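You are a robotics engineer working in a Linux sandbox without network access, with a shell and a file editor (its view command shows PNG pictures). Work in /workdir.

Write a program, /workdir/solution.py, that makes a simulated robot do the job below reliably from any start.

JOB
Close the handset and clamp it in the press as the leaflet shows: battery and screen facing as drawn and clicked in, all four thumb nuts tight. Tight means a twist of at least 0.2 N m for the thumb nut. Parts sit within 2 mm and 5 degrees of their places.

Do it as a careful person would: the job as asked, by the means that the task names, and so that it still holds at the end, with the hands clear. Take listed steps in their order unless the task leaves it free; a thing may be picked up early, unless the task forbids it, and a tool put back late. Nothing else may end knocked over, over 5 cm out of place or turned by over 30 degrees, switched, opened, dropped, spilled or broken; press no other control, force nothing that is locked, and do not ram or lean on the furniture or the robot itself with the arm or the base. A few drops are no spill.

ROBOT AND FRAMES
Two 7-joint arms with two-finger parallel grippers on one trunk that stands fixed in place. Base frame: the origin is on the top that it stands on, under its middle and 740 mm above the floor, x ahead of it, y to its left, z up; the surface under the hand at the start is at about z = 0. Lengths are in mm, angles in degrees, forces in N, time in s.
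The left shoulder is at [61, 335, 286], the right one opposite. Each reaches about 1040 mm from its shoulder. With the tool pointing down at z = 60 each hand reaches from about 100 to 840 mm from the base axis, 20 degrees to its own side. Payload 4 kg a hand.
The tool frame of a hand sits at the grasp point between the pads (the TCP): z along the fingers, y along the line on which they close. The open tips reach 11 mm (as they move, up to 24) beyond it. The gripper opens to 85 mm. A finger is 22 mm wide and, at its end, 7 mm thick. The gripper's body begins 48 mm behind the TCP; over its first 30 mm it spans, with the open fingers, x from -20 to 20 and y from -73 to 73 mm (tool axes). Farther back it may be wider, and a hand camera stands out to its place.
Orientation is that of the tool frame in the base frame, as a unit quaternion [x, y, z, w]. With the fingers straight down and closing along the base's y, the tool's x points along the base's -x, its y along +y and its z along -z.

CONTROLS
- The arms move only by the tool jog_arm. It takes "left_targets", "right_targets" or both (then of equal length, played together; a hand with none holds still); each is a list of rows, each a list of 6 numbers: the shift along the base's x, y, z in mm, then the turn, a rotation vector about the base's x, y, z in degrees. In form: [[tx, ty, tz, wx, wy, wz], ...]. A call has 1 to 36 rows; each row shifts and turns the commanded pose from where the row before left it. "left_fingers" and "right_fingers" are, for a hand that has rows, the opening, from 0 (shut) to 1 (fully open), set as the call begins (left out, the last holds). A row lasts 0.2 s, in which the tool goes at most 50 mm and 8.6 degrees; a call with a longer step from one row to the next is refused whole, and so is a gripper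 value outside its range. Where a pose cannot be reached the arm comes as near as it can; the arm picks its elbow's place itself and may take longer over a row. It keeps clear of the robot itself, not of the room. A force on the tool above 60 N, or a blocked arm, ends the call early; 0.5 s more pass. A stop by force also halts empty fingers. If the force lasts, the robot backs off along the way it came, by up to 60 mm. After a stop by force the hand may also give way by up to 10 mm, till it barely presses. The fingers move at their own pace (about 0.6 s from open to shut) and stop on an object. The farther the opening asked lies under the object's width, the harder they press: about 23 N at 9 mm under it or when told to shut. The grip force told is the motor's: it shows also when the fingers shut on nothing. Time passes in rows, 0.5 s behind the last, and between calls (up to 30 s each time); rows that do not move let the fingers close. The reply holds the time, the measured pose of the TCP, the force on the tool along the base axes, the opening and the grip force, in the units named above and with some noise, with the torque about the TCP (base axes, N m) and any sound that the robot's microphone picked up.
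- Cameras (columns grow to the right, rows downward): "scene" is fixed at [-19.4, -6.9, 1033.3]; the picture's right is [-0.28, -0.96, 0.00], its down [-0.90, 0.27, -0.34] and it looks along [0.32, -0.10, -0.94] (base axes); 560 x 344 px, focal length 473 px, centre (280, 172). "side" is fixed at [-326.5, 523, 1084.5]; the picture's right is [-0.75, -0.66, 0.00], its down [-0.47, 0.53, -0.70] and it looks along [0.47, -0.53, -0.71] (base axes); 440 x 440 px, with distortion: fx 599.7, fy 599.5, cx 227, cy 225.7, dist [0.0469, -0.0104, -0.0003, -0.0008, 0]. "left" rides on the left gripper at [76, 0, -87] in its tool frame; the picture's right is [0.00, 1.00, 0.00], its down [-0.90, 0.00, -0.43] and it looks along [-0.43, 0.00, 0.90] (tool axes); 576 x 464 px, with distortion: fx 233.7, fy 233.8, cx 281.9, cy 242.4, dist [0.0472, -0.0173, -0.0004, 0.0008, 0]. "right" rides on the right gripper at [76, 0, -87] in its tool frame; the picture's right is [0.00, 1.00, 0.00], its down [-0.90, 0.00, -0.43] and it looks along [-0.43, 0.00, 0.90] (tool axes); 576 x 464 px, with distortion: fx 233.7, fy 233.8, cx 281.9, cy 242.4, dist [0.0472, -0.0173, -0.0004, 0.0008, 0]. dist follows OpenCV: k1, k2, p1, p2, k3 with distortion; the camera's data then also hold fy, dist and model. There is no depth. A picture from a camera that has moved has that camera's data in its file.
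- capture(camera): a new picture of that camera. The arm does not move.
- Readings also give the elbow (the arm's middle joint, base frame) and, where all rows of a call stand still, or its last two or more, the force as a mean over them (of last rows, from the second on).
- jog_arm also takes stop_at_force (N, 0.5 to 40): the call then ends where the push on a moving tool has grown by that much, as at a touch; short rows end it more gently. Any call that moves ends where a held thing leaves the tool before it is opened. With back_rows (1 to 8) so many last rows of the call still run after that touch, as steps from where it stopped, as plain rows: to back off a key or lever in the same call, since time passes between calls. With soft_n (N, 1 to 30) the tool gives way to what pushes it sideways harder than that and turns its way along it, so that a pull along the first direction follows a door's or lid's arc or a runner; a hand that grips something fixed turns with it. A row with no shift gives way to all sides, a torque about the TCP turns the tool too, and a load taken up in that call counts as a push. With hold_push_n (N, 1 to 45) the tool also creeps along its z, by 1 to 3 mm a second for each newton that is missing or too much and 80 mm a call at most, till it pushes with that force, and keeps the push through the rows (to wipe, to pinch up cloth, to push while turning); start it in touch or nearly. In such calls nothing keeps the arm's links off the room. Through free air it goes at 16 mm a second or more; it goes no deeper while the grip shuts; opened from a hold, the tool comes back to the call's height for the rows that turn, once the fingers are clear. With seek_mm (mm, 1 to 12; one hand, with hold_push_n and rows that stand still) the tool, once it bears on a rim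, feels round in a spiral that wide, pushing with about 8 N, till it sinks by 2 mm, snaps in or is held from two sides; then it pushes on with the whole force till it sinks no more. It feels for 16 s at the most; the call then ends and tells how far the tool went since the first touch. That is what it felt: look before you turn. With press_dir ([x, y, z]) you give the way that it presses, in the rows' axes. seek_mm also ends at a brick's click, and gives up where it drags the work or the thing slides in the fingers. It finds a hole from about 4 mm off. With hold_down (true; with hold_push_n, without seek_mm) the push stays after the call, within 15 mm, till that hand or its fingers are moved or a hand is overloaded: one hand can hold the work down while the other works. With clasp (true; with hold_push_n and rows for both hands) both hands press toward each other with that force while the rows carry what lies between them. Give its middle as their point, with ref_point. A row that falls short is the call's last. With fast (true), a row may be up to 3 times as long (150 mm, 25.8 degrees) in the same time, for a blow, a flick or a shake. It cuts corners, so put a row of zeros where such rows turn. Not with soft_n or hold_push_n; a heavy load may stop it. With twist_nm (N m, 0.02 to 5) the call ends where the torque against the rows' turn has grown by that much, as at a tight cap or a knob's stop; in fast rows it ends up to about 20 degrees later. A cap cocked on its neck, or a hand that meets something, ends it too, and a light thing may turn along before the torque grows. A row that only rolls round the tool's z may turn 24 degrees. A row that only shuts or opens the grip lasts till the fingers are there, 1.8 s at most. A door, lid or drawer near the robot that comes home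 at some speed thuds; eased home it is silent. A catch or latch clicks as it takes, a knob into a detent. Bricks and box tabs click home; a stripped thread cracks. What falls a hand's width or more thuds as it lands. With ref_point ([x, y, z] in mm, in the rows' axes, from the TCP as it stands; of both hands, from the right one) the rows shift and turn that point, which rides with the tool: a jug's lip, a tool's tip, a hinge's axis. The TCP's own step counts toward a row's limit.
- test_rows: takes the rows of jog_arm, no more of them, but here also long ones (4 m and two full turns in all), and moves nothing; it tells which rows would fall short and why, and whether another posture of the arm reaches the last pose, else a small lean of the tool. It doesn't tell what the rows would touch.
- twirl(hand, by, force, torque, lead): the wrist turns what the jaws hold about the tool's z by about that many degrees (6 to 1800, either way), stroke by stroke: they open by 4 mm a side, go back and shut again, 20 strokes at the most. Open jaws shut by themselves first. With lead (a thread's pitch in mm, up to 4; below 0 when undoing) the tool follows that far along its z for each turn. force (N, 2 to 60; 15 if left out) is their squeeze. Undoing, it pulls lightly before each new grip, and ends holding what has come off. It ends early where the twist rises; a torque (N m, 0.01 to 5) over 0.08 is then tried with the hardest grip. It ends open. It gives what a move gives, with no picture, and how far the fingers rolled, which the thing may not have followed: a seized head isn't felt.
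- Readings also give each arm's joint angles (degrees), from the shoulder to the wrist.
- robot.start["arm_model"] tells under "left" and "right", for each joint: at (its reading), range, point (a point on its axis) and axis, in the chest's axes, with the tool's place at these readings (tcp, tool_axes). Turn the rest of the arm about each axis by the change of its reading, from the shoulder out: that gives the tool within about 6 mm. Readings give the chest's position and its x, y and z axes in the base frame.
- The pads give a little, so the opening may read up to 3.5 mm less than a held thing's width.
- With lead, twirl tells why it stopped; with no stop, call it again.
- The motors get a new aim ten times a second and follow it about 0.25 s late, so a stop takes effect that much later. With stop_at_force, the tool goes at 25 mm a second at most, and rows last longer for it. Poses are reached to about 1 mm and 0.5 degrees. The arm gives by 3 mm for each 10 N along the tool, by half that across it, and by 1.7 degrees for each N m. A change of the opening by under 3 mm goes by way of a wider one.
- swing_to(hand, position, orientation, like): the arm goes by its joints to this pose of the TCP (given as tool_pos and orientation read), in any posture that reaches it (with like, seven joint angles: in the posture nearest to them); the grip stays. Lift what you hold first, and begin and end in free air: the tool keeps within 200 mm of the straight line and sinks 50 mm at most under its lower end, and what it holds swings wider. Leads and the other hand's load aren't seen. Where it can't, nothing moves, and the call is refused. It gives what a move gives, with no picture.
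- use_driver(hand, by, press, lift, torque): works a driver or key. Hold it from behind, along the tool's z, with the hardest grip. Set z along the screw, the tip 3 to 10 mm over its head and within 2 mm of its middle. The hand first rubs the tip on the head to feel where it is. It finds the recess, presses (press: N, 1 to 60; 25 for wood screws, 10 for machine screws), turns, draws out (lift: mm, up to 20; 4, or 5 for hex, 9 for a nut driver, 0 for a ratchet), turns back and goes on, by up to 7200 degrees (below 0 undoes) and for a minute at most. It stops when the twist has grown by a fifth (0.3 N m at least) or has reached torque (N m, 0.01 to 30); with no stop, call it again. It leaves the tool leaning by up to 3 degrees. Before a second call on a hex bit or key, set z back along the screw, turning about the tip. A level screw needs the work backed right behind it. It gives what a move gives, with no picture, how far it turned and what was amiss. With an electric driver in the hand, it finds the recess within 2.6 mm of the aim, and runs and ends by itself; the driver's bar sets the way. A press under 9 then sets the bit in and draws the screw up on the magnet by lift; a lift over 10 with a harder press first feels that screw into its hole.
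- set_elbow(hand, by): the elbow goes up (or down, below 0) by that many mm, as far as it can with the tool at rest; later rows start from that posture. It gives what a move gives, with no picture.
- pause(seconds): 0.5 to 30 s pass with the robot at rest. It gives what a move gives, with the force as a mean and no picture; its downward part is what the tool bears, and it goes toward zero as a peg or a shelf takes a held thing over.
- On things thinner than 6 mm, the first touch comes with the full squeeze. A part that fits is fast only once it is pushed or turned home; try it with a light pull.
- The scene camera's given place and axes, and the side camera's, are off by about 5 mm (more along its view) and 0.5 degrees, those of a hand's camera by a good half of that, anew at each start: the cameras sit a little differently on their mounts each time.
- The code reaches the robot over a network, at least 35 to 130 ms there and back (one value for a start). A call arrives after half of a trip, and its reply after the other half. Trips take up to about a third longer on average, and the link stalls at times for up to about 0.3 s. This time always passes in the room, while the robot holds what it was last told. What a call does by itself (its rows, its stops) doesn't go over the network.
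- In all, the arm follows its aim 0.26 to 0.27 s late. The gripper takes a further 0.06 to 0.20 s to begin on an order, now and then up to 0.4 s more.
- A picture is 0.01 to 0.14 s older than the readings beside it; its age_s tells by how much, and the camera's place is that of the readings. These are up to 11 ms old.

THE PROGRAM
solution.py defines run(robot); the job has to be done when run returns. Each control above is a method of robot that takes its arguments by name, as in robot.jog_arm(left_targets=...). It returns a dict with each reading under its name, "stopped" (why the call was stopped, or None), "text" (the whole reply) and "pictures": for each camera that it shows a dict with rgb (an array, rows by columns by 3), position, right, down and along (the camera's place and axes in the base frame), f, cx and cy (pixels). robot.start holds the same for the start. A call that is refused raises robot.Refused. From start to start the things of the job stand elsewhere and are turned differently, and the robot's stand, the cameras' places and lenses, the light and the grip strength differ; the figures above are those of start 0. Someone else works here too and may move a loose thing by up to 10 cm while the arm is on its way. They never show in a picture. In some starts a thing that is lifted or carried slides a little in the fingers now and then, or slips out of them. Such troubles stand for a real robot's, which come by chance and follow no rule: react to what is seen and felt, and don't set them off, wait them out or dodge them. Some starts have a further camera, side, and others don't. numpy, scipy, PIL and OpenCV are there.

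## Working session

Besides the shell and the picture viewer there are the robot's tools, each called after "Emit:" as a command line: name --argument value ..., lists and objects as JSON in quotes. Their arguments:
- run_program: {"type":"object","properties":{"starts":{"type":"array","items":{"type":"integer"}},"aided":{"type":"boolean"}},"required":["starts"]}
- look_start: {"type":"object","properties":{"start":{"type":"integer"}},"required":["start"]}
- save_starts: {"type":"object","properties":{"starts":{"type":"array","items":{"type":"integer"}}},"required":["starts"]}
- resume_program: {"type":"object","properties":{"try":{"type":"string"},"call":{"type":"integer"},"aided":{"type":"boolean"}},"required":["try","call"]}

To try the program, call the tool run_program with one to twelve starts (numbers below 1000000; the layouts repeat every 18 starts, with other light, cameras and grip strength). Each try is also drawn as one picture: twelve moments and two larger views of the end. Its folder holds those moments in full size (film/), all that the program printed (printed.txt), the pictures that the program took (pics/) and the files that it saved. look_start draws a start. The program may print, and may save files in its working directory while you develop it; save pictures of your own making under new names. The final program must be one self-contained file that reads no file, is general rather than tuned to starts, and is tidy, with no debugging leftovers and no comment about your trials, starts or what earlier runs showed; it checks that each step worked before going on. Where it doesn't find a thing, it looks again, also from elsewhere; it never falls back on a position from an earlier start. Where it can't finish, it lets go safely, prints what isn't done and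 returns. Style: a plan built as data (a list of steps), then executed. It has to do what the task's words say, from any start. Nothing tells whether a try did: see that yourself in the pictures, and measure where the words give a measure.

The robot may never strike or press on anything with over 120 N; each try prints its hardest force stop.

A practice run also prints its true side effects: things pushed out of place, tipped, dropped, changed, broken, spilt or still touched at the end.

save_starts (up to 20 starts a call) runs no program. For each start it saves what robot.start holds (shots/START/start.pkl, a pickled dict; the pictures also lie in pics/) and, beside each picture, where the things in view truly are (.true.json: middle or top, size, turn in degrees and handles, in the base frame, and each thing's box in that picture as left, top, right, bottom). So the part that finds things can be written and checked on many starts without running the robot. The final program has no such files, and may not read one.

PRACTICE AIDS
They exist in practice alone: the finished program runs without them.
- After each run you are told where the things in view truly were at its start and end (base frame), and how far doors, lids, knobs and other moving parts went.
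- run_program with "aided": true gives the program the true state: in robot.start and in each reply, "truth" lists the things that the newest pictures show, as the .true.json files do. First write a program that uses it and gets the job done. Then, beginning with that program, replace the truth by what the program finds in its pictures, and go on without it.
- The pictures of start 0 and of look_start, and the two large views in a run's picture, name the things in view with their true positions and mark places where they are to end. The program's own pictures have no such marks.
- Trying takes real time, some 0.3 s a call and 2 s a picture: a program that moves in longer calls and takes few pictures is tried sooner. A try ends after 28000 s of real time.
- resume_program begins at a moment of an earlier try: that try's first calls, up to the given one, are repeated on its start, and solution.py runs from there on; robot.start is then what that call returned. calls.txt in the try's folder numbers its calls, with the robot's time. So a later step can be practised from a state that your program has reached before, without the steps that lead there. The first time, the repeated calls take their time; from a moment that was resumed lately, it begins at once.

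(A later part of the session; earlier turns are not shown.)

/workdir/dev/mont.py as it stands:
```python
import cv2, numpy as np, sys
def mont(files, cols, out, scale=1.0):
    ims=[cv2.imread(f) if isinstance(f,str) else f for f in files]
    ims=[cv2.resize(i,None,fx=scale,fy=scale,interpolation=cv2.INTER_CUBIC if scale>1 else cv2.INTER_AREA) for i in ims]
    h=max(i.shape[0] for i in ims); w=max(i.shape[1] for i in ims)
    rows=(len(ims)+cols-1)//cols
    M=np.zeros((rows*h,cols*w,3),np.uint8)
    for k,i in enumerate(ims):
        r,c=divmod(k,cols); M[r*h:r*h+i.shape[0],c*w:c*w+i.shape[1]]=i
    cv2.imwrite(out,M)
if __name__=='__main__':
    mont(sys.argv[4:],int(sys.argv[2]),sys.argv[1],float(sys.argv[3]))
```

```bash
cd /workdir; ls dev runs | head -120; cat dev/mk.sh; cat dev/a_core.py
```

```text
dev:
a.png
a_core.py
b.png
b_parts.py
c.png
c1.py
c2.py
c3.py
cal005.npy
data.py
dbg.py
e_survey.py
k1.py
kin.py
m1.py
mk.sh
mont.py
moved.py
t1.py
t2.py
t3.py
tab.py
truth.py
vis0.py
xlib.py

runs:
004_start2
005_start2
006_start2
007_start2
008_start2
009_start2
010_start2
011_start0
011_start1
011_start7
012_start0
012_start1
012_start3
012_start5
012_start6
012_start7
013_start10
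013_start11
013_start12
013_start13
013_start14
013_start15
013_start16
013_start17
013_start2
013_start4
013_start8
013_start9
#!/bin/bash
# mk.sh parts... -> solution.py
cd /workdir/dev; for f in "$@"; do cat $f.py; echo; echo; done > ../solution.py; python -m py_compile ../solution.py
"""Close the handset and clamp it in the screen press, in the leaflet's order.

The right hand does the work and finds everything with its own camera. Lengths are in mm
and angles in degrees. A pose is a 4x4 matrix; a part's pose lies in its middle, with x
along its length and z along its height.
"""
import heapq
import itertools
from dataclasses import dataclass, field

import cv2
import numpy as np
from scipy.optimize import least_squares
from scipy.spatial.transform import Rotation


class Setback(Exception):
    """A step did not go as meant. It may be tried again after a fresh look."""


# ---------------------------------------------------------------- geometry

UP = np.array([0.0, 0.0, 1.0])


def frame(shift=(0, 0, 0), turn=(0, 0, 0)):
    """The pose with this position and this rotation vector."""
    pose = np.eye(4)
    pose[:3, :3] = cv2.Rodrigues(np.radians(np.array(turn, float)))[0]
    pose[:3, 3] = shift
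    return pose


def spin(angle):
    return frame(turn=(0, 0, angle))


FLIP = frame(turn=(180, 0, 0))


def pointing(point, heading, lean=0):
    """The tool pointing down, its camera toward the heading; a lean lowers the camera."""
    return frame(point) @ spin(heading) @ frame(turn=(0, lean, 0)) @ FLIP


def raised(pose, height):
    return frame((0, 0, height)) @ pose


def backed(pose, distance):
    """The tool drawn back along its fingers."""
    return pose @ frame((0, 0, -distance))


def moved(pose, step):
    """The pose shifted, and turned about its own origin, along the outer axes."""
    result = frame(pose[:3, 3] + step[:3], step[3:])
    result[:3, :3] = result[:3, :3] @ pose[:3, :3]
    return result


def step_to(start, goal):
    """The shift and the turn that lead from one pose to another."""
    turn = cv2.Rodrigues(goal[:3, :3] @ start[:3, :3].T)[0].ravel()
    return np.r_[goal[:3, 3] - start[:3, 3], np.degrees(turn)]


def apply(pose, points):
    return np.asarray(points, float) @ pose[:3, :3].T + pose[:3, 3]


def inverse(pose):
    return np.linalg.inv(pose)


def norm(vectors):
    return np.linalg.norm(vectors, axis=-1)


def wrap(angle):
    return (angle + 180) % 360 - 180


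def azimuth(vector):
    return np.degrees(np.arctan2(vector[1], vector[0]))


def slope(pose):
    """The angle between the pose's z axis and the vertical, up or down."""
    return np.degrees(np.arccos(min(1.0, abs(pose[2, 2]))))


def tipping(axis):
    """The shortest turn that takes the vertical into this axis."""
    side = np.cross(UP, axis)
    return side / max(norm(side), 1e-9) * np.degrees(np.arctan2(norm(side), axis[2]))


def lattice(*axes):
    return np.stack(np.meshgrid(*axes, indexing="ij"), -1).reshape(-1, len(axes))


@dataclass
class Solid:
    """An upright prism with rounded corners, to be kept clear of."""
    pose: np.ndarray
    size: tuple
    corner: float = 0

    def distance(self, points):
        beyond = abs(apply(inverse(self.pose), points)) - np.array(self.size) / 2
        flat = beyond[..., :2] + self.corner
        side = norm(np.maximum(flat, 0)) + np.minimum(flat.max(-1), 0) - self.corner
        both = np.stack([side, beyond[..., 2]], -1)
        return norm(np.maximum(both, 0)) + np.minimum(both.max(-1), 0)


def column(point, diameter, height):
    return Solid(frame((point[0], point[1], height / 2)), (diameter, diameter, height), diameter / 2)


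# ---------------------------------------------------------------- the robot

TRUNK = [column((0, 0), 96, 60), column((0, 0), 36, 2000), Solid(frame((0, 0, 96)), (142, 54, 20))]
HOVER = 48              # the hand waits and looks this far from where it grips or lets go
WRIST = 310             # from the tool point back to the wrist's bend
HAND_BALLS = np.array(  # x, y, z, radius: camera, its bracket, the box opposite, the wrist
    [(76, 0, -87, 21), (52, 0, -106, 16), (-45, 0, -82, 24), (-45, 0, -103, 24),
     (58, 22, -187, 36), (58, -22, -187, 36), (0, 0, -105, 38)]
    + [(0, 0, z, 46) for z in range(-140, -341, -25)], float)


def tip_depth(gap):
    """How far the fingertips reach beyond the tool point."""
    return float(np.interp(gap, [0, 20, 33, 45, 59, 70, 85], [24, 24.2, 23.3, 21.7, 19.2, 16.4, 11.1]))


def finger_blocks(gap, count=2):
    """The fingers' links as clouds of points in the tool frame."""
    half, tip = gap / 2, tip_depth(gap)
    sections = np.array([  # z, half width, inner and outer y
        (tip, 11, half, half + 7), (tip - 12, 11, half, half + 8), (tip - 36, 12, half, half + 15),
        (tip - 43, 20, half - 1, half + 22), (tip - 53, 20, half - 3, half + 32),
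        (-88, 20, 0, 48 + 0.6 * half)])
    along, across, out = lattice(*[np.linspace(0, 1, count)] * 3).T
    blocks = []
    for side, (first, last) in itertools.product((1, -1), zip(sections, sections[1:])):
        z, width, inner, outer = (first + along[:, None] * (last - first)).T
        blocks.append(np.c_[(2 * across - 1) * width, side * (inner + out * (outer - inner)), z])
    return blocks


def hand_balls(gap, load=()):
    """The hand, with the points of what it holds, as balls in the tool frame."""
    points = np.concatenate(finger_blocks(gap, 3) + [np.reshape(load, (-1, 3))])
    return np.r_[np.c_[points, np.zeros(len(points))], HAND_BALLS]


def clearance(poses, balls, solids):
    """The least distance from the hand at these poses to the solids, or from its body to the table."""
    points = np.array([apply(pose, balls[:, :3]) for pose in poses])
    low, high = points.min((0, 1)) - 70, points.max((0, 1)) + 70
    least = min(25.0, (points[..., 2] - balls[:, 3])[:, balls[:, 3] > 0].min() - 5)
    for solid in solids:
        if norm(np.clip(solid.pose[:3, 3], low, high) - solid.pose[:3, 3]) < norm(solid.size) / 2:
            least = min(least, (solid.distance(points) - balls[:, 3]).min())
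    return least


class Chain:
    """The kinematics of one arm, in its posture with the elbow up."""

    def __init__(self, start, side):
        model = start["arm_model"][side]
        chest = frame(start["chest position"])
        chest[:3, :3] = np.transpose(start["chest axes"])
        self.home, self.limits = np.array(model["at"]), np.array(model["range"])
        self.points, self.axes = apply(chest, model["point"]), np.array(model["axis"]) @ chest[:3, :3].T
        self.tool = frame(model["tcp"])
        self.tool[:3, :3] = np.transpose(model["tool_axes"])
        self.tool = chest @ self.tool
        self.shoulder = np.r_[self.points[0, :2], self.points[1, 2]]

    def forward(self, joints):
        """The tool's pose, and how it moves with each joint."""
        pose, points, axes = np.eye(4), [], []
        for point, axis, angle in zip(self.points, self.axes, joints - self.home):
            points.append(apply(pose, point))
            axes.append(pose[:3, :3] @ axis)
            pose = pose @ frame(point, axis * angle) @ frame(-point)
        pose = pose @ self.tool
        return pose, np.c_[np.radians(np.cross(axes, pose[:3, 3] - points)), axes].T

    def wrist(self, pose):
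        """From the shoulder to the wrist."""
        return pose[:3, 3] - WRIST * pose[:3, 2] - self.shoulder

    def twist(self, pose):
        """How far the hand is turned from having its camera on the side away from the shoulder."""
        upright = frame(turn=-tipping(-pose[:3, 2])) @ pose
        return wrap(azimuth(upright[:3, 0]) - azimuth(self.wrist(pose)))

    def solve(self, pose):
        """The joint angles for this pose, or None if they would come close to a limit."""
        if not 240 < norm(self.wrist(pose)) < 725:
            return None
        side = self.axes[0, 2]
        joints = np.array([side * azimuth(self.wrist(pose)), 20, 0, 115, 0, 45, side * self.twist(pose)])
        free, weights = [0, 1, 3, 4, 5, 6], np.array([1, 1, 1, 5, 5, 5])
        for _ in range(25):
            reached, rates = self.forward(joints)
            error = weights * step_to(reached, pose)
            if abs(error).max() < 0.3:
                margin = np.minimum(wrap(joints) - self.limits[:, 0], self.limits[:, 1] - wrap(joints))
                return wrap(joints) if (margin > [10, 5, 0, 1.5, 10, 5, 20]).all() else None
            rates = weights[:, None] * rates[:, free]
            change = np.linalg.solve(rates.T @ rates + 0.03 * np.eye(6), rates.T @ error)
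            joints[free] += change * min(1, 25 / abs(change).max())
        return None

    def path(self, start, goal, level):
        """Poses from start to goal, crossing at this height or above, clear of the shoulder."""
        ends = [np.r_[pose[:2, 3], max(pose[2, 3], level), tipping(-pose[:3, 2]), self.twist(pose)]
                for pose in (start, goal)]
        sweep = azimuth(self.wrist(goal)) - azimuth(self.wrist(start))
        change = ends[1] - ends[0]
        count = max(norm(change[:3]) / 38, np.hypot(norm(change[3:6]), change[6] + sweep) / 8)
        nearest = min(275, norm(self.wrist(start)), norm(self.wrist(goal)))
        poses = []
        for state in np.linspace(*ends, int(count) + 2):
            pose = frame(state[:3], state[3:6])
            wrist = self.wrist(pose @ FLIP)
            needed = np.sqrt(max(nearest ** 2 - wrist[2] ** 2, 0))
            pose[:2, 3] += wrist[:2] * max(needed / norm(wrist[:2]) - 1, 0)
            poses.append(pose @ spin(state[6] + azimuth(wrist)) @ FLIP)
        return poses + [goal]


def subdivided(start, poses, stride=40, twist=8.4):
    """The way through the poses, cut into steps no longer than a row's."""
    result = []
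    for pose in poses:
        step = step_to(start, pose)
        count = int(np.ceil(max(norm(step[:3]) / stride, norm(step[3:]) / twist) - 0.01))
        result += [moved(start, step * (k + 1) / count) for k in range(count)]
        start = result[-1] if result else start
    return result


class Arm:
    """One arm. Every move is reckoned from the measured pose."""

    def __init__(self, robot, side):
        self.robot, self.side, self.reply = robot, side, robot.start
        self.chain = Chain(robot.start, side)
        self.snaps = 0

    def call(self, control, **arguments):
        try:
            self.reply = getattr(self.robot, control)(**arguments)
        except self.robot.Refused as refusal:
            raise Setback(f"{control} was refused: {refusal}") from refusal
        self.snaps += "snap" in self.reply["text"].partition("heard:")[2].split("\n")[0]
        return self.reply["stopped"]

    def read(self, name):
        return np.array(self.reply[f"{self.side}_{name}"], float)

    @property
    def pose(self):
        pose = frame(self.read("tool_pos"))
        pose[:3, :3] = Rotation.from_quat(self.read("orientation")).as_matrix()
        return pose

    @property
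    def gap(self):
        return float(self.read("finger_gap"))

    def jog(self, rows, gap=None, **options):
        """Run the rows. Returns why they were stopped, if they were."""
        if gap is not None:
            options[f"{self.side}_fingers"] = float(np.clip(gap / 85, 0, 1))
        rows = np.reshape(rows, (-1, 6)).round(3).tolist() or [[0.0] * 6]
        for first in range(0, len(rows), 36):
            if self.call("jog_arm", **{f"{self.side}_targets": rows[first:first + 36]}, **options):
                break
        return self.reply["stopped"]

    def follow(self, poses, gap=None, stride=40, **options):
        poses = [self.pose] + subdivided(self.pose, poses, stride)
        return self.jog([step_to(*pair) for pair in zip(poses, poses[1:])], gap, **options)

    def move(self, *poses, gap=None, stride=40):
        """Go through free air."""
        stopped = self.follow(poses, gap, stride)
        miss = norm(step_to(self.pose, poses[-1])[:3])
        if stopped or miss > 8:
            raise Setback(f"a move ended {miss:.0f} mm short: {stopped or 'out of reach'}")

    def settle(self, pose, within=0.45):
        """Take out what friction leaves of a move's error."""
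        for _ in range(3):
            error = step_to(self.pose, pose)
            if norm(error[:2]) > within or norm(error[3:]) > 0.4:
                self.jog([error])

    def touch(self, pose, force, stride=5):
        """Go slowly toward the pose until something pushes back. Returns the way left."""
        start = self.pose
        way = step_to(start, pose)[:3]
        self.follow([pose], stride=stride, stop_at_force=force)
        return step_to(self.pose, pose)[:3] @ way / norm(way)

    def fingers(self, gap):
        self.jog([], gap)

    def swing(self, pose):
        """Go to the pose by the joints, ending with the elbow up."""
        quaternion = Rotation.from_matrix(pose[:3, :3]).as_quat()
        joints = self.chain.solve(pose)
        if joints is None or self.call("swing_to", hand=self.side, position=pose[:3, 3].tolist(),
                                       orientation=quaternion.tolist(), like=joints.tolist()):
            raise Setback("the arm could not swing to its place")

    def travel(self, goal, solids, gap=None, load=()):
        """Go to the goal by the lowest way that is clear of the solids."""
        start, balls = self.pose, hand_balls(max(self.gap, gap or 0), load)
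        wanted = min(10, clearance([start, goal], balls, solids) - 1)
        best = (-np.inf, None)
        for level in (0, 85, 110, 150, 210, 280):
            path = self.chain.path(start, goal, level)
            best = max(best, (clearance(subdivided(start, path, 15), balls, solids), path), key=lambda b: b[0])
            if best[0] >= wanted:
                break
        if best[0] < min(wanted, 2):
            raise Setback("there is no clear way for the hand")
        self.move(*best[1], gap=gap)
```

```bash
cd /workdir; cat dev/b_parts.py; cat dev/dbg.py; cat dev/truth.py; cat dev/e_survey.py; cat dev/data.py
```

```text
# ---------------------------------------------------------------- the parts

@dataclass(frozen=True)
class Shape:
    name: str
    size: tuple             # length, width, height
    corner: float           # radius of the outline's corners
    tips: float = 0         # height of the fingertips above its underside, when held
    bore: float = 0         # diameter of the hole, for the round parts
    count: int = 1

    @property
    def width(self):
        """Its width between the fingers."""
        return KNOB.size[1] if self is PLATE else self.size[1]


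BASE = Shape("press base", (160, 128, 16), 9)
BLUE_PAD = Shape("blue pad", (124, 59, 4), 8, tips=0.8)
HANDSET = Shape("open handset", (124, 59, 7), 8, tips=1.5)
BATTERY = Shape("battery", (80, 33, 4), 1, tips=1.0)
SCREEN = Shape("screen", (124, 59, 4), 8, tips=1.0)
RED_PAD = Shape("red pad", (124, 59, 5), 8, tips=1.0)
SLEEVE = Shape("sleeve", (14, 14, 19), 7, tips=6, bore=6.5, count=4)
PLATE = Shape("clear plate", (144, 118, 8), 8, tips=21)
KNOB = Shape("knob", (28, 28, 16), 14)
NUT = Shape("thumb nut", (25.5, 25.5, 15), 12.75, tips=4, bore=6, count=4)

KNOB_ON_PLATE = frame((0, 0, 22))
STUDS = [(52, 48), (-52, -48), (-52, 48), (52, -48)]    # on the base, in crosswise order
STUD_TOP, GUIDE_TOP = 34, 16.5                          # above the base's top face
LEAFLET = frame((168, 0, -8), (0, 30, 0)) @ frame((50, 0, 150))     # leans back behind the base


@dataclass(eq=False)
class Part:
    shape: Shape
    pose: np.ndarray
    score: float = 0
    views: list = field(default_factory=list)   # the pictures that show it at this pose
    seated: bool = False

    @property
    def position(self):
        return self.pose[:3, 3]

    @property
    def bottom(self):
        return apply(self.pose, hull_points(self.shape))[:, 2].min()

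    def solids(self):
        solids = [Solid(self.pose, self.shape.size, self.shape.corner)]
        if self.shape is PLATE:
            solids.append(Solid(self.pose @ frame((0, 0, 15)), (28, 28, 30), 14))
        if self.shape is BASE:
            solids.append(Solid(self.pose @ LEAFLET, (100, 1200, 310)))
            for x, y in np.sign(STUDS):
                solids.append(Solid(self.pose @ frame((52 * x, 48 * y, 8)), (6, 6, 2 * STUD_TOP), 3))
                solids.append(Solid(self.pose @ frame((60 * x, 27.5 * y, 8)), (15, 15, 2 * GUIDE_TOP)))
        return solids


def hull_points(shape):
    """Points round the rims of a part's two faces."""
    half = np.array(shape.size) / 2
    if shape.bore:
        angles, sides = lattice(np.radians(range(0, 360, 30)), (-1, 1)).T
        return np.c_[np.cos(angles), np.sin(angles), sides] * half
    return lattice(np.linspace(-1, 1, 9), np.linspace(-1, 1, 5), (-1, 1)) * half


def tips_above(tool, gap, level):
    """The tool's pose, raised as far as it takes to keep the fingertips above the level."""
    corners = lattice((-11, 11), (-gap / 2 - 7, gap / 2 + 7), [tip_depth(gap)])
    return raised(tool, max(0, level - apply(tool, corners)[:, 2].min()))


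def grips(part, leans):
    """Ways to take hold of a part: (cost, the tool's pose, that pose in the part's frame)."""
    shape, floor = part.shape, part.bottom
    underside = -shape.size[2] / 2
    headings = range(0, 360, 15) if shape.bore or shape is PLATE else (0, 180)
    poses = [part.pose, part.pose @ FLIP] if shape.bore and slope(part.pose) > 60 else [part.pose]
    for pose, heading, lean in itertools.product(poses, headings, leans):
        grip = backed(pointing((0, 0, underside + shape.tips), heading, lean), tip_depth(shape.width))
        tool = pose @ tips_above(grip, shape.width, underside + 0.8)
        if abs(tool[2, 1]) < 0.45 and slope(tool) < 58 and tool[2, 2] < 0:
            tool = tips_above(tool, shape.width, floor + 0.8)
            yield abs(lean) + slope(tool) + 150 * abs(tool[2, 1]), tool, inverse(pose) @ tool


def ranked(options, chain, balls, solids, retreat):
    """Yield the options that the arm can reach and leave untouched, cheapest first.

    An option starts with its cost and a tool pose; retreat(pose, mm) is the way out from there.
    """
    numbers = itertools.count()
    queue = [(option[0] + abs(chain.twist(option[1])) / 25, next(numbers), False, option) for option in options]
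    heapq.heapify(queue)
    while queue:
        cost, number, checked, option = heapq.heappop(queue)
        if checked:
            yield option
            continue
        poses = [retreat(option[1], distance) for distance in (0, 10, 25, HOVER)]
        if chain.solve(poses[0]) is not None and chain.solve(poses[-1]) is not None:
            room = clearance(poses, balls, solids)
            if room > 1:
                heapq.heappush(queue, (cost + 2 * max(0, 9 - room) ** 1.5, number, True, option))


# ---- debugging hooks (development only)
import pickle, time, traceback
np.set_printoptions(precision=1, suppress=True, linewidth=220)
_log = None
def log(*a):
    global _log
    _log = _log or open('log.txt', 'w', buffering=1); print(*a, file=_log)
class Spy:
    def __init__(s, robot, quiet=False):
        s.r = robot; s.start = robot.start; s.Refused = robot.Refused; s.last = robot.start; s.n = 0; s.k = 0; s.quiet = quiet; s.t0 = time.time(); s.tag = ''
        pickle.dump({k: v for k, v in robot.start.items()}, open('start.pkl', 'wb'))
    def __getattr__(s, name):
        def f(**kw):
            r = getattr(s.r, name)(**kw); s.n += 1
            if name == 'capture':
                p = dict(r['pictures'][kw['camera']]); p['jpg'] = cv2.imencode('.png', np.array(p.pop('rgb'))[:, :, ::-1])[1]
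                p['read'] = {k: v for k, v in s.last.items() if k.startswith(('right', 'clock'))}; p['truth'] = r.get('truth'); p['tag'] = s.tag
                pickle.dump(p, open('v%03d.pkl' % s.k, 'wb')); log('  #%d capture v%03d %s' % (s.n, s.k, s.tag)); s.k += 1
            elif 'clock' in r:
                s.last = r; h = 'left' if 'left_targets' in kw or kw.get('hand') == 'left' else 'right'
                P = np.eye(4); P[:3, :3] = Rotation.from_quat(r[h + '_orientation']).as_matrix(); t = tipping(-P[:3, 2])
                extra = [x[:110] for x in r['text'].split('\n') if not x.startswith(('left', 'right', 'clock', 'chest'))]
                opts = {k: (len(v) if k.endswith('targets') else round(v * 85) if k.endswith('fingers') else v) for k, v in kw.items() if k not in ('hand', 'position', 'orientation', 'like')}
                if not s.quiet: log('  #%d %s %s t%.0f/%.0f %s h%.1f tilt%.1f gap%.1f F%s Tz%.2f J%s %s' % (s.n, name[:5], ' '.join('%s=%s' % (k.replace('right_', '')[:4], v) for k, v in opts.items()), r['clock'], time.time() - s.t0, r[h + '_tool_pos'], azimuth((frame(turn=-t) @ P)[:3, 0]), norm(t), r[h + '_finger_gap'], np.round(r[h + '_contact_force']).astype(int), r[h + '_ft_torque'][2], str(np.round(r[h + '_joint angles']).astype(int)) + ' E' + str(np.round(r[h + '_elbow']).astype(int)), ' | '.join(extra)))
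            else: log('  #%d %s %s' % (s.n, name, r['text'][:200]))
            return r
        return f
NAMES = {'press base': BASE, 'blue silicone pad': BLUE_PAD, 'open handset': HANDSET, 'long battery': BATTERY, 'new screen': SCREEN, 'red silicone pad': RED_PAD, 'stop sleeve': SLEEVE, 'press plate': PLATE, 'thumb nut': NUT}
def true_parts(things):
    out = []
    for t in things:
        sh = NAMES.get(t['name'])
        if sh is None: continue
        x, y, z = t['centre']; b = t['foot_top_z'][0]; tilt = t.get('tilt', 0)
        if sh.bore and tilt > 60: pose = frame((x, y, z)) @ spin(t['yaw'] + 90) @ frame(turn=(0, 90, 0))
        elif sh.bore: pose = frame((x, y, b + sh.size[2] / 2 if tilt < 3 else z))
        else: pose = frame((x, y, b + sh.size[2] / 2)) @ spin(t['yaw'] + 90)
        p = Part(sh, pose); p.tilt = tilt; out.append(p)
    return out
def run(robot):
    robot = Spy(robot); arm = Arm(robot, 'right'); left = Arm(robot, 'left')
    T = {(t['name'], tuple(t['centre'])): t for t in robot.start['truth']}
    a = left.pose; goal = pointing((300, 560, 330), azimuth(a[:3, 0]) + azimuth(left.chain.wrist(pointing((300, 560, 330), 0))) - azimuth(left.chain.wrist(a)))
    left.move(goal)
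    fixed = TRUNK + [column(arm.chain.shoulder, 94, 340)]
    def look(tag):
        robot.tag = tag; r = robot.capture(camera='right')
        for t in r['truth']:
            if not any(k[0] == t['name'] and norm(np.subtract(k[1], t['centre'])) < 3 for k in T): T[(t['name'], tuple(t['centre']))] = t
    views = [((330, -490, 250), 0, 0), ((200, -560, 250), -30, 10), ((330, -150, 250), 0, 0), ((200, -110, 250), 20, 10), ((290, 130, 250), 0, 0)]
    arm.swing(pointing(*views[0]))
    for v in views:
        arm.travel(pointing(*v), fixed); look('survey')
    P = true_parts(T.values()); pickle.dump(list(T.values()), open('things.pkl', 'wb'))
    base = [p for p in P if p.shape is BASE][0]; px, py = base.position[:2]
    for h, z, off in [(0, 190, 30), (90, 100, 30), (0, 100, 30), (-70, 100, 30)]:
        p = pointing((px, py, z), h) @ frame((off - 76, 0, 0))
        arm.travel(p, fixed); look('cal')
    order = [BLUE_PAD, HANDSET, BATTERY, SCREEN, RED_PAD, SLEEVE, PLATE, NUT]
    for p in sorted([p for p in P if p is not base], key=lambda p: order.index(p.shape)):
        solids = fixed + [x for q in P if q is not p for x in q.solids()]
        gap = p.shape.width + (18 if p.shape.bore else 12)
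        o = next(ranked(grips(p, (0, 4, -4, 8, -8, 14, -14, 20, -20, 27, -27, 35, -35, 45, -45)), arm.chain, hand_balls(gap), solids, backed), None)
        try:
            arm.travel(backed(o[1], HOVER), solids + p.solids(), gap)
            arm.call('set_elbow', hand='right', by=300)
            look('hover ' + p.shape.name); log('   want', arm.chain.solve(backed(o[1], HOVER)))
            arm.move(backed(o[1], 36))
            arm.move(backed(o[1], HOVER))
        except Exception as e: print(p.shape.name, p.position, repr(e)); log('FAIL', e)
    arm.travel(pointing((px, py, 200), 0), solids)
import sys,pickle,glob,json; sys.path.insert(0,'/workdir/dev')
import numpy as np, cv2
from mont import mont
def pic(f):
    p=pickle.load(open(f,'rb'))
    if 'jpg' in p: p['rgb']=cv2.imdecode(p['jpg'],1)[:,:,::-1].copy()
    return p
def show(files,cols=3,out='/workdir/dev/a.png',scale=1.0):
    ims=[]
    for f in files:
        p=pic(f); im=p['rgb'][:,:,::-1].copy(); cv2.putText(im,f.split('runs/')[-1]+' '+p.get('tag',''),(5,455),0,0.55,(0,255,255),1); ims.append(im)
    mont(ims,cols,out,scale)
if __name__=='__main__':
    run=glob.glob('/workdir/runs/'+sys.argv[1])[0]
    show([f'{run}/v{int(k):03d}.pkl' for k in sys.argv[2:]])
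```

```bash
cd /workdir; cat dev/vis0.py; cat dev/c1.py; cat dev/t2.py; cat dev/mont.py; cat dev/xlib.py | head -80; python dev/data.py 013_start2 0 1 2 3 4 5 6 7 8
```

```text
import numpy as np, cv2, pickle
from scipy.spatial.transform import Rotation as Rot
from scipy.optimize import least_squares
from scipy.ndimage import map_coordinates
np.set_printoptions(precision=2, suppress=True, linewidth=200)
class View:
    def __init__(s,p,cal=None):
        s.rgb=np.asarray(p['rgb']); s.img=s.rgb.astype(np.float32)
        s.R0=np.array([p['right'],p['down'],p['along']],float).T; s.p0=np.array(p['position'],float)
        u,_,vt=np.linalg.svd(s.R0); s.R0=u@vt
        s.fx=p['f']; s.fy=p.get('fy',p['f']); s.cx=p['cx']; s.cy=p['cy']; s.d=np.array(p['dist'] if p.get('dist') is not None else [0]*5,float)
        s.read=p.get('read'); s.set(np.zeros(7) if cal is None else cal)
    def set(s,cal):
        s.R=s.R0@Rot.from_rotvec(np.radians(cal[3:6])).as_matrix(); s.p=s.p0+s.R0@cal[:3]; s.k=1+(cal[6]/100 if len(cal)>6 else 0)
    def proj(s,P):
        c=(np.asarray(P,float)-s.p)@s.R; z=np.maximum(c[...,2],1); x=c[...,0]/z; y=c[...,1]/z
        r=np.minimum(x*x+y*y,3); k1,k2,p1,p2,k3=s.d; g=1+r*(k1+r*(k2+r*k3))
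        return np.stack([s.k*s.fx*(x*g+2*p1*x*y+p2*(r+2*x*x))+s.cx, s.k*s.fy*(y*g+p1*(r+2*y*y)+2*p2*x*y)+s.cy],-1)
    def ray(s,uv):
        uv=np.asarray(uv,float).reshape(-1,1,2)
        K=np.array([[s.k*s.fx,0,s.cx],[0,s.k*s.fy,s.cy],[0,0,1]])
        n=cv2.undistortPoints(uv,K,s.d).reshape(-1,2)
        return np.c_[n,np.ones(len(n))]@s.R.T
    def back(s,uv,z):
        d=s.ray(uv); return s.p+d*((z-s.p[2])/d[:,2])[:,None]
    def ortho(s,c,z,half,res):
        xs=np.arange(-half[0],half[0]+1e-6,res); ys=np.arange(-half[1],half[1]+1e-6,res)
        X,Y=np.meshgrid(c[0]-xs,c[1]-ys,indexing='ij')
        uv=s.proj(np.stack([X,Y,np.full_like(X,z)],-1)).astype(np.float32)
        return cv2.remap(s.rgb,uv[...,0],uv[...,1],cv2.INTER_CUBIC)
def load(f,cal=None): return View(pickle.load(open(f,'rb')),cal)
def grid(im,half,res,step=10):
    im=im.copy()
    for ax in (0,1):
        for v in range(-int(half[ax]//step)*step,int(half[ax])+1,step):
            k=int(round((half[ax]-v)/res))
            if ax==0: cv2.line(im,(0,k),(12,k),(255,255,0),1); cv2.putText(im,str(v),(14,k+4),0,0.4,(255,255,0),1); im[k:k+1,::8]=(255,255,0)
            else: cv2.line(im,(k,0),(k,12),(255,255,0),1); cv2.putText(im,str(v),(k-10,24),0,0.4,(255,255,0),1); im[::8,k:k+1]=(255,255,0)
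    return im
def rect(L,W,z,r=8,step=3,c=(0,0)):
    P=[];N=[]
    for ax,(a,b) in enumerate(((L,W),(W,L))):
        t=np.linspace(-b/2+r,b/2-r,max(2,int((b-2*r)/step)))
        for sg in (1,-1):
            for v in t:
                P.append([sg*a/2,v,z] if ax==0 else [v,sg*a/2,z]); N.append([sg,0,0] if ax==0 else [0,sg,0])
    return np.array(P,float)+[c[0],c[1],0],np.array(N,float)
def edges(v,P,N,rng):
    uv=v.proj(P); T=np.cross(N,[0,0,1.]); t=v.proj(P+0.1*T)-uv; t/=np.linalg.norm(t,axis=1)[:,None]
    n=np.c_[t[:,1],-t[:,0]]; n*=np.sign(np.sum(n*(v.proj(P+0.1*N)-uv),1))[:,None]
    s=np.arange(-rng-1,rng+1.01,0.25)
    prof=0
    for o in (-1,0,1):
        q=(uv[:,None]+s[None,:,None]*n[:,None]+o*t[:,None]).astype(np.float32)
        prof=prof+cv2.remap(v.img,q[...,0],q[...,1],cv2.INTER_CUBIC)/3
    g=np.linalg.norm(prof[:,4:]-prof[:,:-4],axis=2); ss=s[2:-2]
    k=np.clip(g.argmax(1),1,len(ss)-2); i=np.arange(len(k)); a,b,c=g[i,k-1],g[i,k],g[i,k+1]
    off=ss[k]+0.25*np.clip(0.5*(a-c)/np.minimum(a-2*b+c,-1e-6),-1,1)
    ok=(b>8)&(uv[:,0]>6)&(uv[:,0]<570)&(uv[:,1]>6)&(uv[:,1]<280)&(abs(off)<rng)
    return uv+off[:,None]*n,n,ok
def place(P,q):
    c,s=np.cos(np.radians(q[2])),np.sin(np.radians(q[2]))
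    return P@np.array([[c,s,0],[-s,c,0],[0,0,1]])+[q[0],q[1],0]
import sys; sys.path.insert(0,'dev')
from vis0 import *
R='runs/005_start2/'
V=[load(R+n+'.pkl') for n in 'cal0 cal1 cal2 cal3 cal4 cal6 cal7 hand scr nut plate'.split()]
objs=[(160,128,16,10,(345,-105,0)),(124,59,18,8,(280,15,0)),(124,59,19,8,(427,105,0))]
x=np.r_[np.zeros(7),[v for o in objs for v in (*o[4],o[0],o[1],o[2])]].astype(float); x0=x.copy()
def pts(x,j):
    q=x[7+6*j:13+6*j]; P,N=rect(objs[j][0],objs[j][1],0,objs[j][3]); P=P*[q[3]/objs[j][0],q[4]/objs[j][1],1]+[0,0,q[5]]
    return place(P,q),place(N,[0,0,q[2]])
for rng in (8,6,4,3,2,2,2):
    obs=[]
    for v in V:
        v.set(x[:7])
        for j in range(len(objs)):
            P,N=pts(x,j); e,n,ok=edges(v,P,N,rng); ok&=np.sum((P-v.p)*N,1)>0
            obs.append((v,j,e[ok],n[ok],ok))
    def res(x):
        r=[]; PP=[pts(x,j)[0] for j in range(len(objs))]
        for v,j,e,n,ok in obs:
            v.set(x[:7]); r.append(np.sum((v.proj(PP[j][ok])-e)*n,1))
        w=np.r_[[.01]*6,.1,([0,0,0,.1,.1,.1] if rng<3 else [0,0,0,10,10,10])*3]
        return np.concatenate(r+[(x-x0)*w])
    s=least_squares(res,x,loss='soft_l1',f_scale=0.3); x=s.x
    print(rng,len(s.fun),np.median(abs(s.fun)),x[:7],x[7:])
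np.save('dev/cal005.npy',x[:7])
import sys,pickle,time,json,glob; sys.path.insert(0,'/workdir')
from solution import *
def things(s):
    T={}
    for f in glob.glob(f'/workdir/shots/{s}/pics/*.true.json'):
        for t in json.load(open(f))['things']: T[(t['name'],tuple(t['centre']))]=t
    return list(T.values())
if __name__=='__main__':
  for s in range(18):
    st=pickle.load(open(f'shots/{s}/start.pkl','rb')); c=Chain(st,'right'); P=true_parts(things(s)); out=[]; t=time.time()
    for p in P:
        if p.shape is BASE: continue
        solids=TRUNK+[column(c.shoulder,94,340)]+[x for q in P if q is not p for x in q.solids()]
        gap=p.shape.width+(18 if p.shape.bore else 12); balls=hand_balls(gap)
        o=next(ranked(grips(p,(0,4,-4,8,-8,14,-14,20,-20,27,-27,35,-35,45,-45)),c,balls,solids,backed),None)
        if o is None: out.append(f'{p.shape.name} {p.position[:2]} NONE'); continue
        cl=clearance([backed(o[1],d) for d in (0,10,25,48)],balls,solids)
        if slope(o[1])>1 or cl<9: out.append(f'{p.shape.name[-6:]} {p.position[:2].astype(int)} tw{c.twist(o[1]):.0f} lean{-np.degrees(np.arcsin(o[1][2,0])):.0f} cl{cl:.0f}')
    print(s,'%.1fs'%(time.time()-t),' | '.join(out))
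import cv2, numpy as np, sys
def mont(files, cols, out, scale=1.0):
    ims=[cv2.imread(f) if isinstance(f,str) else f for f in files]
    ims=[cv2.resize(i,None,fx=scale,fy=scale,interpolation=cv2.INTER_CUBIC if scale>1 else cv2.INTER_AREA) for i in ims]
    h=max(i.shape[0] for i in ims); w=max(i.shape[1] for i in ims)
    rows=(len(ims)+cols-1)//cols
    M=np.zeros((rows*h,cols*w,3),np.uint8)
    for k,i in enumerate(ims):
        r,c=divmod(k,cols); M[r*h:r*h+i.shape[0],c*w:c*w+i.shape[1]]=i
    cv2.imwrite(out,M)
if __name__=='__main__':
    mont(sys.argv[4:],int(sys.argv[2]),sys.argv[1],float(sys.argv[3]))
import numpy as np, cv2, pickle, time
from scipy.spatial.transform import Rotation as Rot
np.set_printoptions(precision=2, suppress=True, linewidth=200)
DOWN = Rot.from_quat([0,1,0,0])
def ori(yaw=0, pitch=0, roll=0):
    return Rot.from_euler('z',yaw,degrees=True)*Rot.from_euler('y',-pitch,degrees=True)*Rot.from_euler('x',roll,degrees=True)*DOWN
class X:
    def __init__(s, robot):
        s.r=robot; s.last=robot.start; s.n=0; s.K={h:Kin(robot.start,h) for h in ('left','right')} if 'arm_model' in robot.start else {h:Kin(ST,h) for h in ('left','right')}
    def pos(s,h): return np.array(s.last[h+'_tool_pos'],float)
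    def rot(s,h): return Rot.from_quat(s.last[h+'_orientation'])
    def show(s,h,tag=''):
        l=s.last
        e=(s.rot(h)*DOWN.inv()).as_rotvec(degrees=True)
        print(tag,'t',l['clock'],h,l[h+'_tool_pos'],e,'F',l[h+'_contact_force'],'T',l[h+'_ft_torque'],'gap',l[h+'_finger_gap'],l[h+'_grasp_force'],'J',l[h+'_joint angles'],'STOP' if l['stopped'] else '',l['stopped'] or '', [x for x in l['text'].split('\n') if not x.startswith(('left_','right_','clock','chest','left joints','right joints'))])
    def jog(s,h,rows,fingers=None,**kw):
        a={h+'_targets':[[float(v) for v in r] for r in rows]}
        if fingers is not None: a[h+'_fingers']=float(np.clip(fingers/85,0,1))
        s.last=s.r.jog_arm(**a,**kw); return s.last
    def go(s,h,p=None,R=None,fingers=None,step=35,**kw):
        p=s.pos(h) if p is None else np.array(p,float); R=s.rot(h) if R is None else R
        d=p-s.pos(h); w=(R*s.rot(h).inv()).as_rotvec(degrees=True)
        n=int(max(1,np.ceil(np.linalg.norm(d)/step),np.ceil(np.linalg.norm(w)/8)))
        rows=[list(d/n)+list(w/n)]*n
        while rows:
            s.jog(h,rows[:36],fingers,**kw); rows=rows[36:]
            if s.last['stopped']: break
        return s.last
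    def snap(s,cam,name):
        r=s.r.capture(camera=cam); p=r['pictures'][cam]
        d={k:(np.array(v) if k=='rgb' else v) for k,v in p.items()}
        d['read']={k:v for k,v in r.items() if k not in('pictures',)}
        pickle.dump(d,open(name+'.pkl','wb')); cv2.imwrite(name+'.png',d['rgb'][:,:,::-1]); return d
    def swing(s,h,p,R,tag='swing',swivel=0):
        q=s.K[h].ik(p,R,swivel=swivel)
        try:
            s.last=s.r.swing_to(hand=h,position=[float(v) for v in p],orientation=[float(v) for v in R.as_quat()],like=[float(v) for v in q]); s.show(h,tag); print('   want',q); s.cmd=(np.array(p,float),R); return True
        except s.r.Refused as e: print(tag,'REFUSED',p,q,e); return False
def rodrigues(axis, a):
    x,y,z=axis; K=np.array([[0,-z,y],[z,0,-x],[-y,x,0]])
    return np.eye(3)+np.sin(a)*K+(1-np.cos(a))*K@K
class Kin:
    def __init__(s,start,h):
        m=start['arm_model'][h]; C=np.array(start['chest axes']).T; o=np.array(start['chest position'])
        s.at=np.array(m['at']); s.lim=np.array(m['range']); s.pt=np.array(m['point'])@C.T+o
        s.ax=np.array(m['axis'])@C.T; s.ax/=np.linalg.norm(s.ax,axis=1)[:,None]
        s.tcp=C@m['tcp']+o; s.R=Rot.from_matrix(C@np.array(m['tool_axes']).T).as_matrix(); s.foot=s.pt[0,:2]; s.sign=s.ax[0,2]
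    def fk(s,q):
        R=np.eye(3); t=np.zeros(3); P=[];A=[]
        for i in range(7):
            P.append(R@s.pt[i]+t); A.append(R@s.ax[i])
            r=rodrigues(s.ax[i],np.radians(q[i]-s.at[i])); t=t+R@(s.pt[i]-r@s.pt[i]); R=R@r
        return R@s.tcp+t,R@s.R,np.array(P),np.array(A)
    def ik(s,p,R,seed=None,swivel=0):
        R=R.as_matrix(); p=np.array(p,float)
        if seed is None:
            w=p-310*R[:,2]; az=np.degrees(np.arctan2(*(w[:2]-s.foot)[::-1]))
            rel=np.degrees(np.arctan2(-R[0,1],R[1,1]))-az
            seed=[s.sign*az,25,0,105,0,50,(s.sign*rel)%360-180]
        q=np.array(seed,float); q[2]=swivel; F=[0,1,3,4,5,6]
        for i in range(40):
            t,Rq,P,A=s.fk(q); e=np.r_[p-t,300*Rot.from_matrix(R@Rq.T).as_rotvec()]
            if np.abs(e).max()<0.3: q=(q+180)%360-180; return q
            J=np.r_[np.cross(A,t-P).T,300*A.T][:,F]
            d=np.degrees(np.linalg.solve(J.T@J+100*np.eye(6),J.T@e)); q[F]+=d*min(1,25/np.abs(d).max())
        return None
Z=[0]*6
def D(g): return float(np.interp(g,[0,14,20,33,45,59,70,85],[24,24.1,24.2,23.3,21.7,19.2,16.4,11.1]))
class Y(X):
    h='right'
    def sync(s): s.cmd=(s.pos(s.h),s.rot(s.h))
    def to(s,p=None,R=None,fingers=None,step=35,tail=0,**kw):
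        if not hasattr(s,'cmd'): s.sync()
        p=s.cmd[0].copy() if p is None else np.array([s.cmd[0][i] if v is None else v for i,v in enumerate(p)],float); R=s.cmd[1] if R is None else R
        d=p-s.cmd[0]; w=(R*s.cmd[1].inv()).as_rotvec(degrees=True)
        n=int(max(1,np.ceil(np.linalg.norm(d)/step),np.ceil(np.linalg.norm(w)/8)))
        rows=[list(d/n)+list(w/n)]*n+[Z]*tail
        while rows:
            s.jog(s.h,rows[:36],fingers,**kw); rows=rows[36:]
            if s.last['stopped']: break
```

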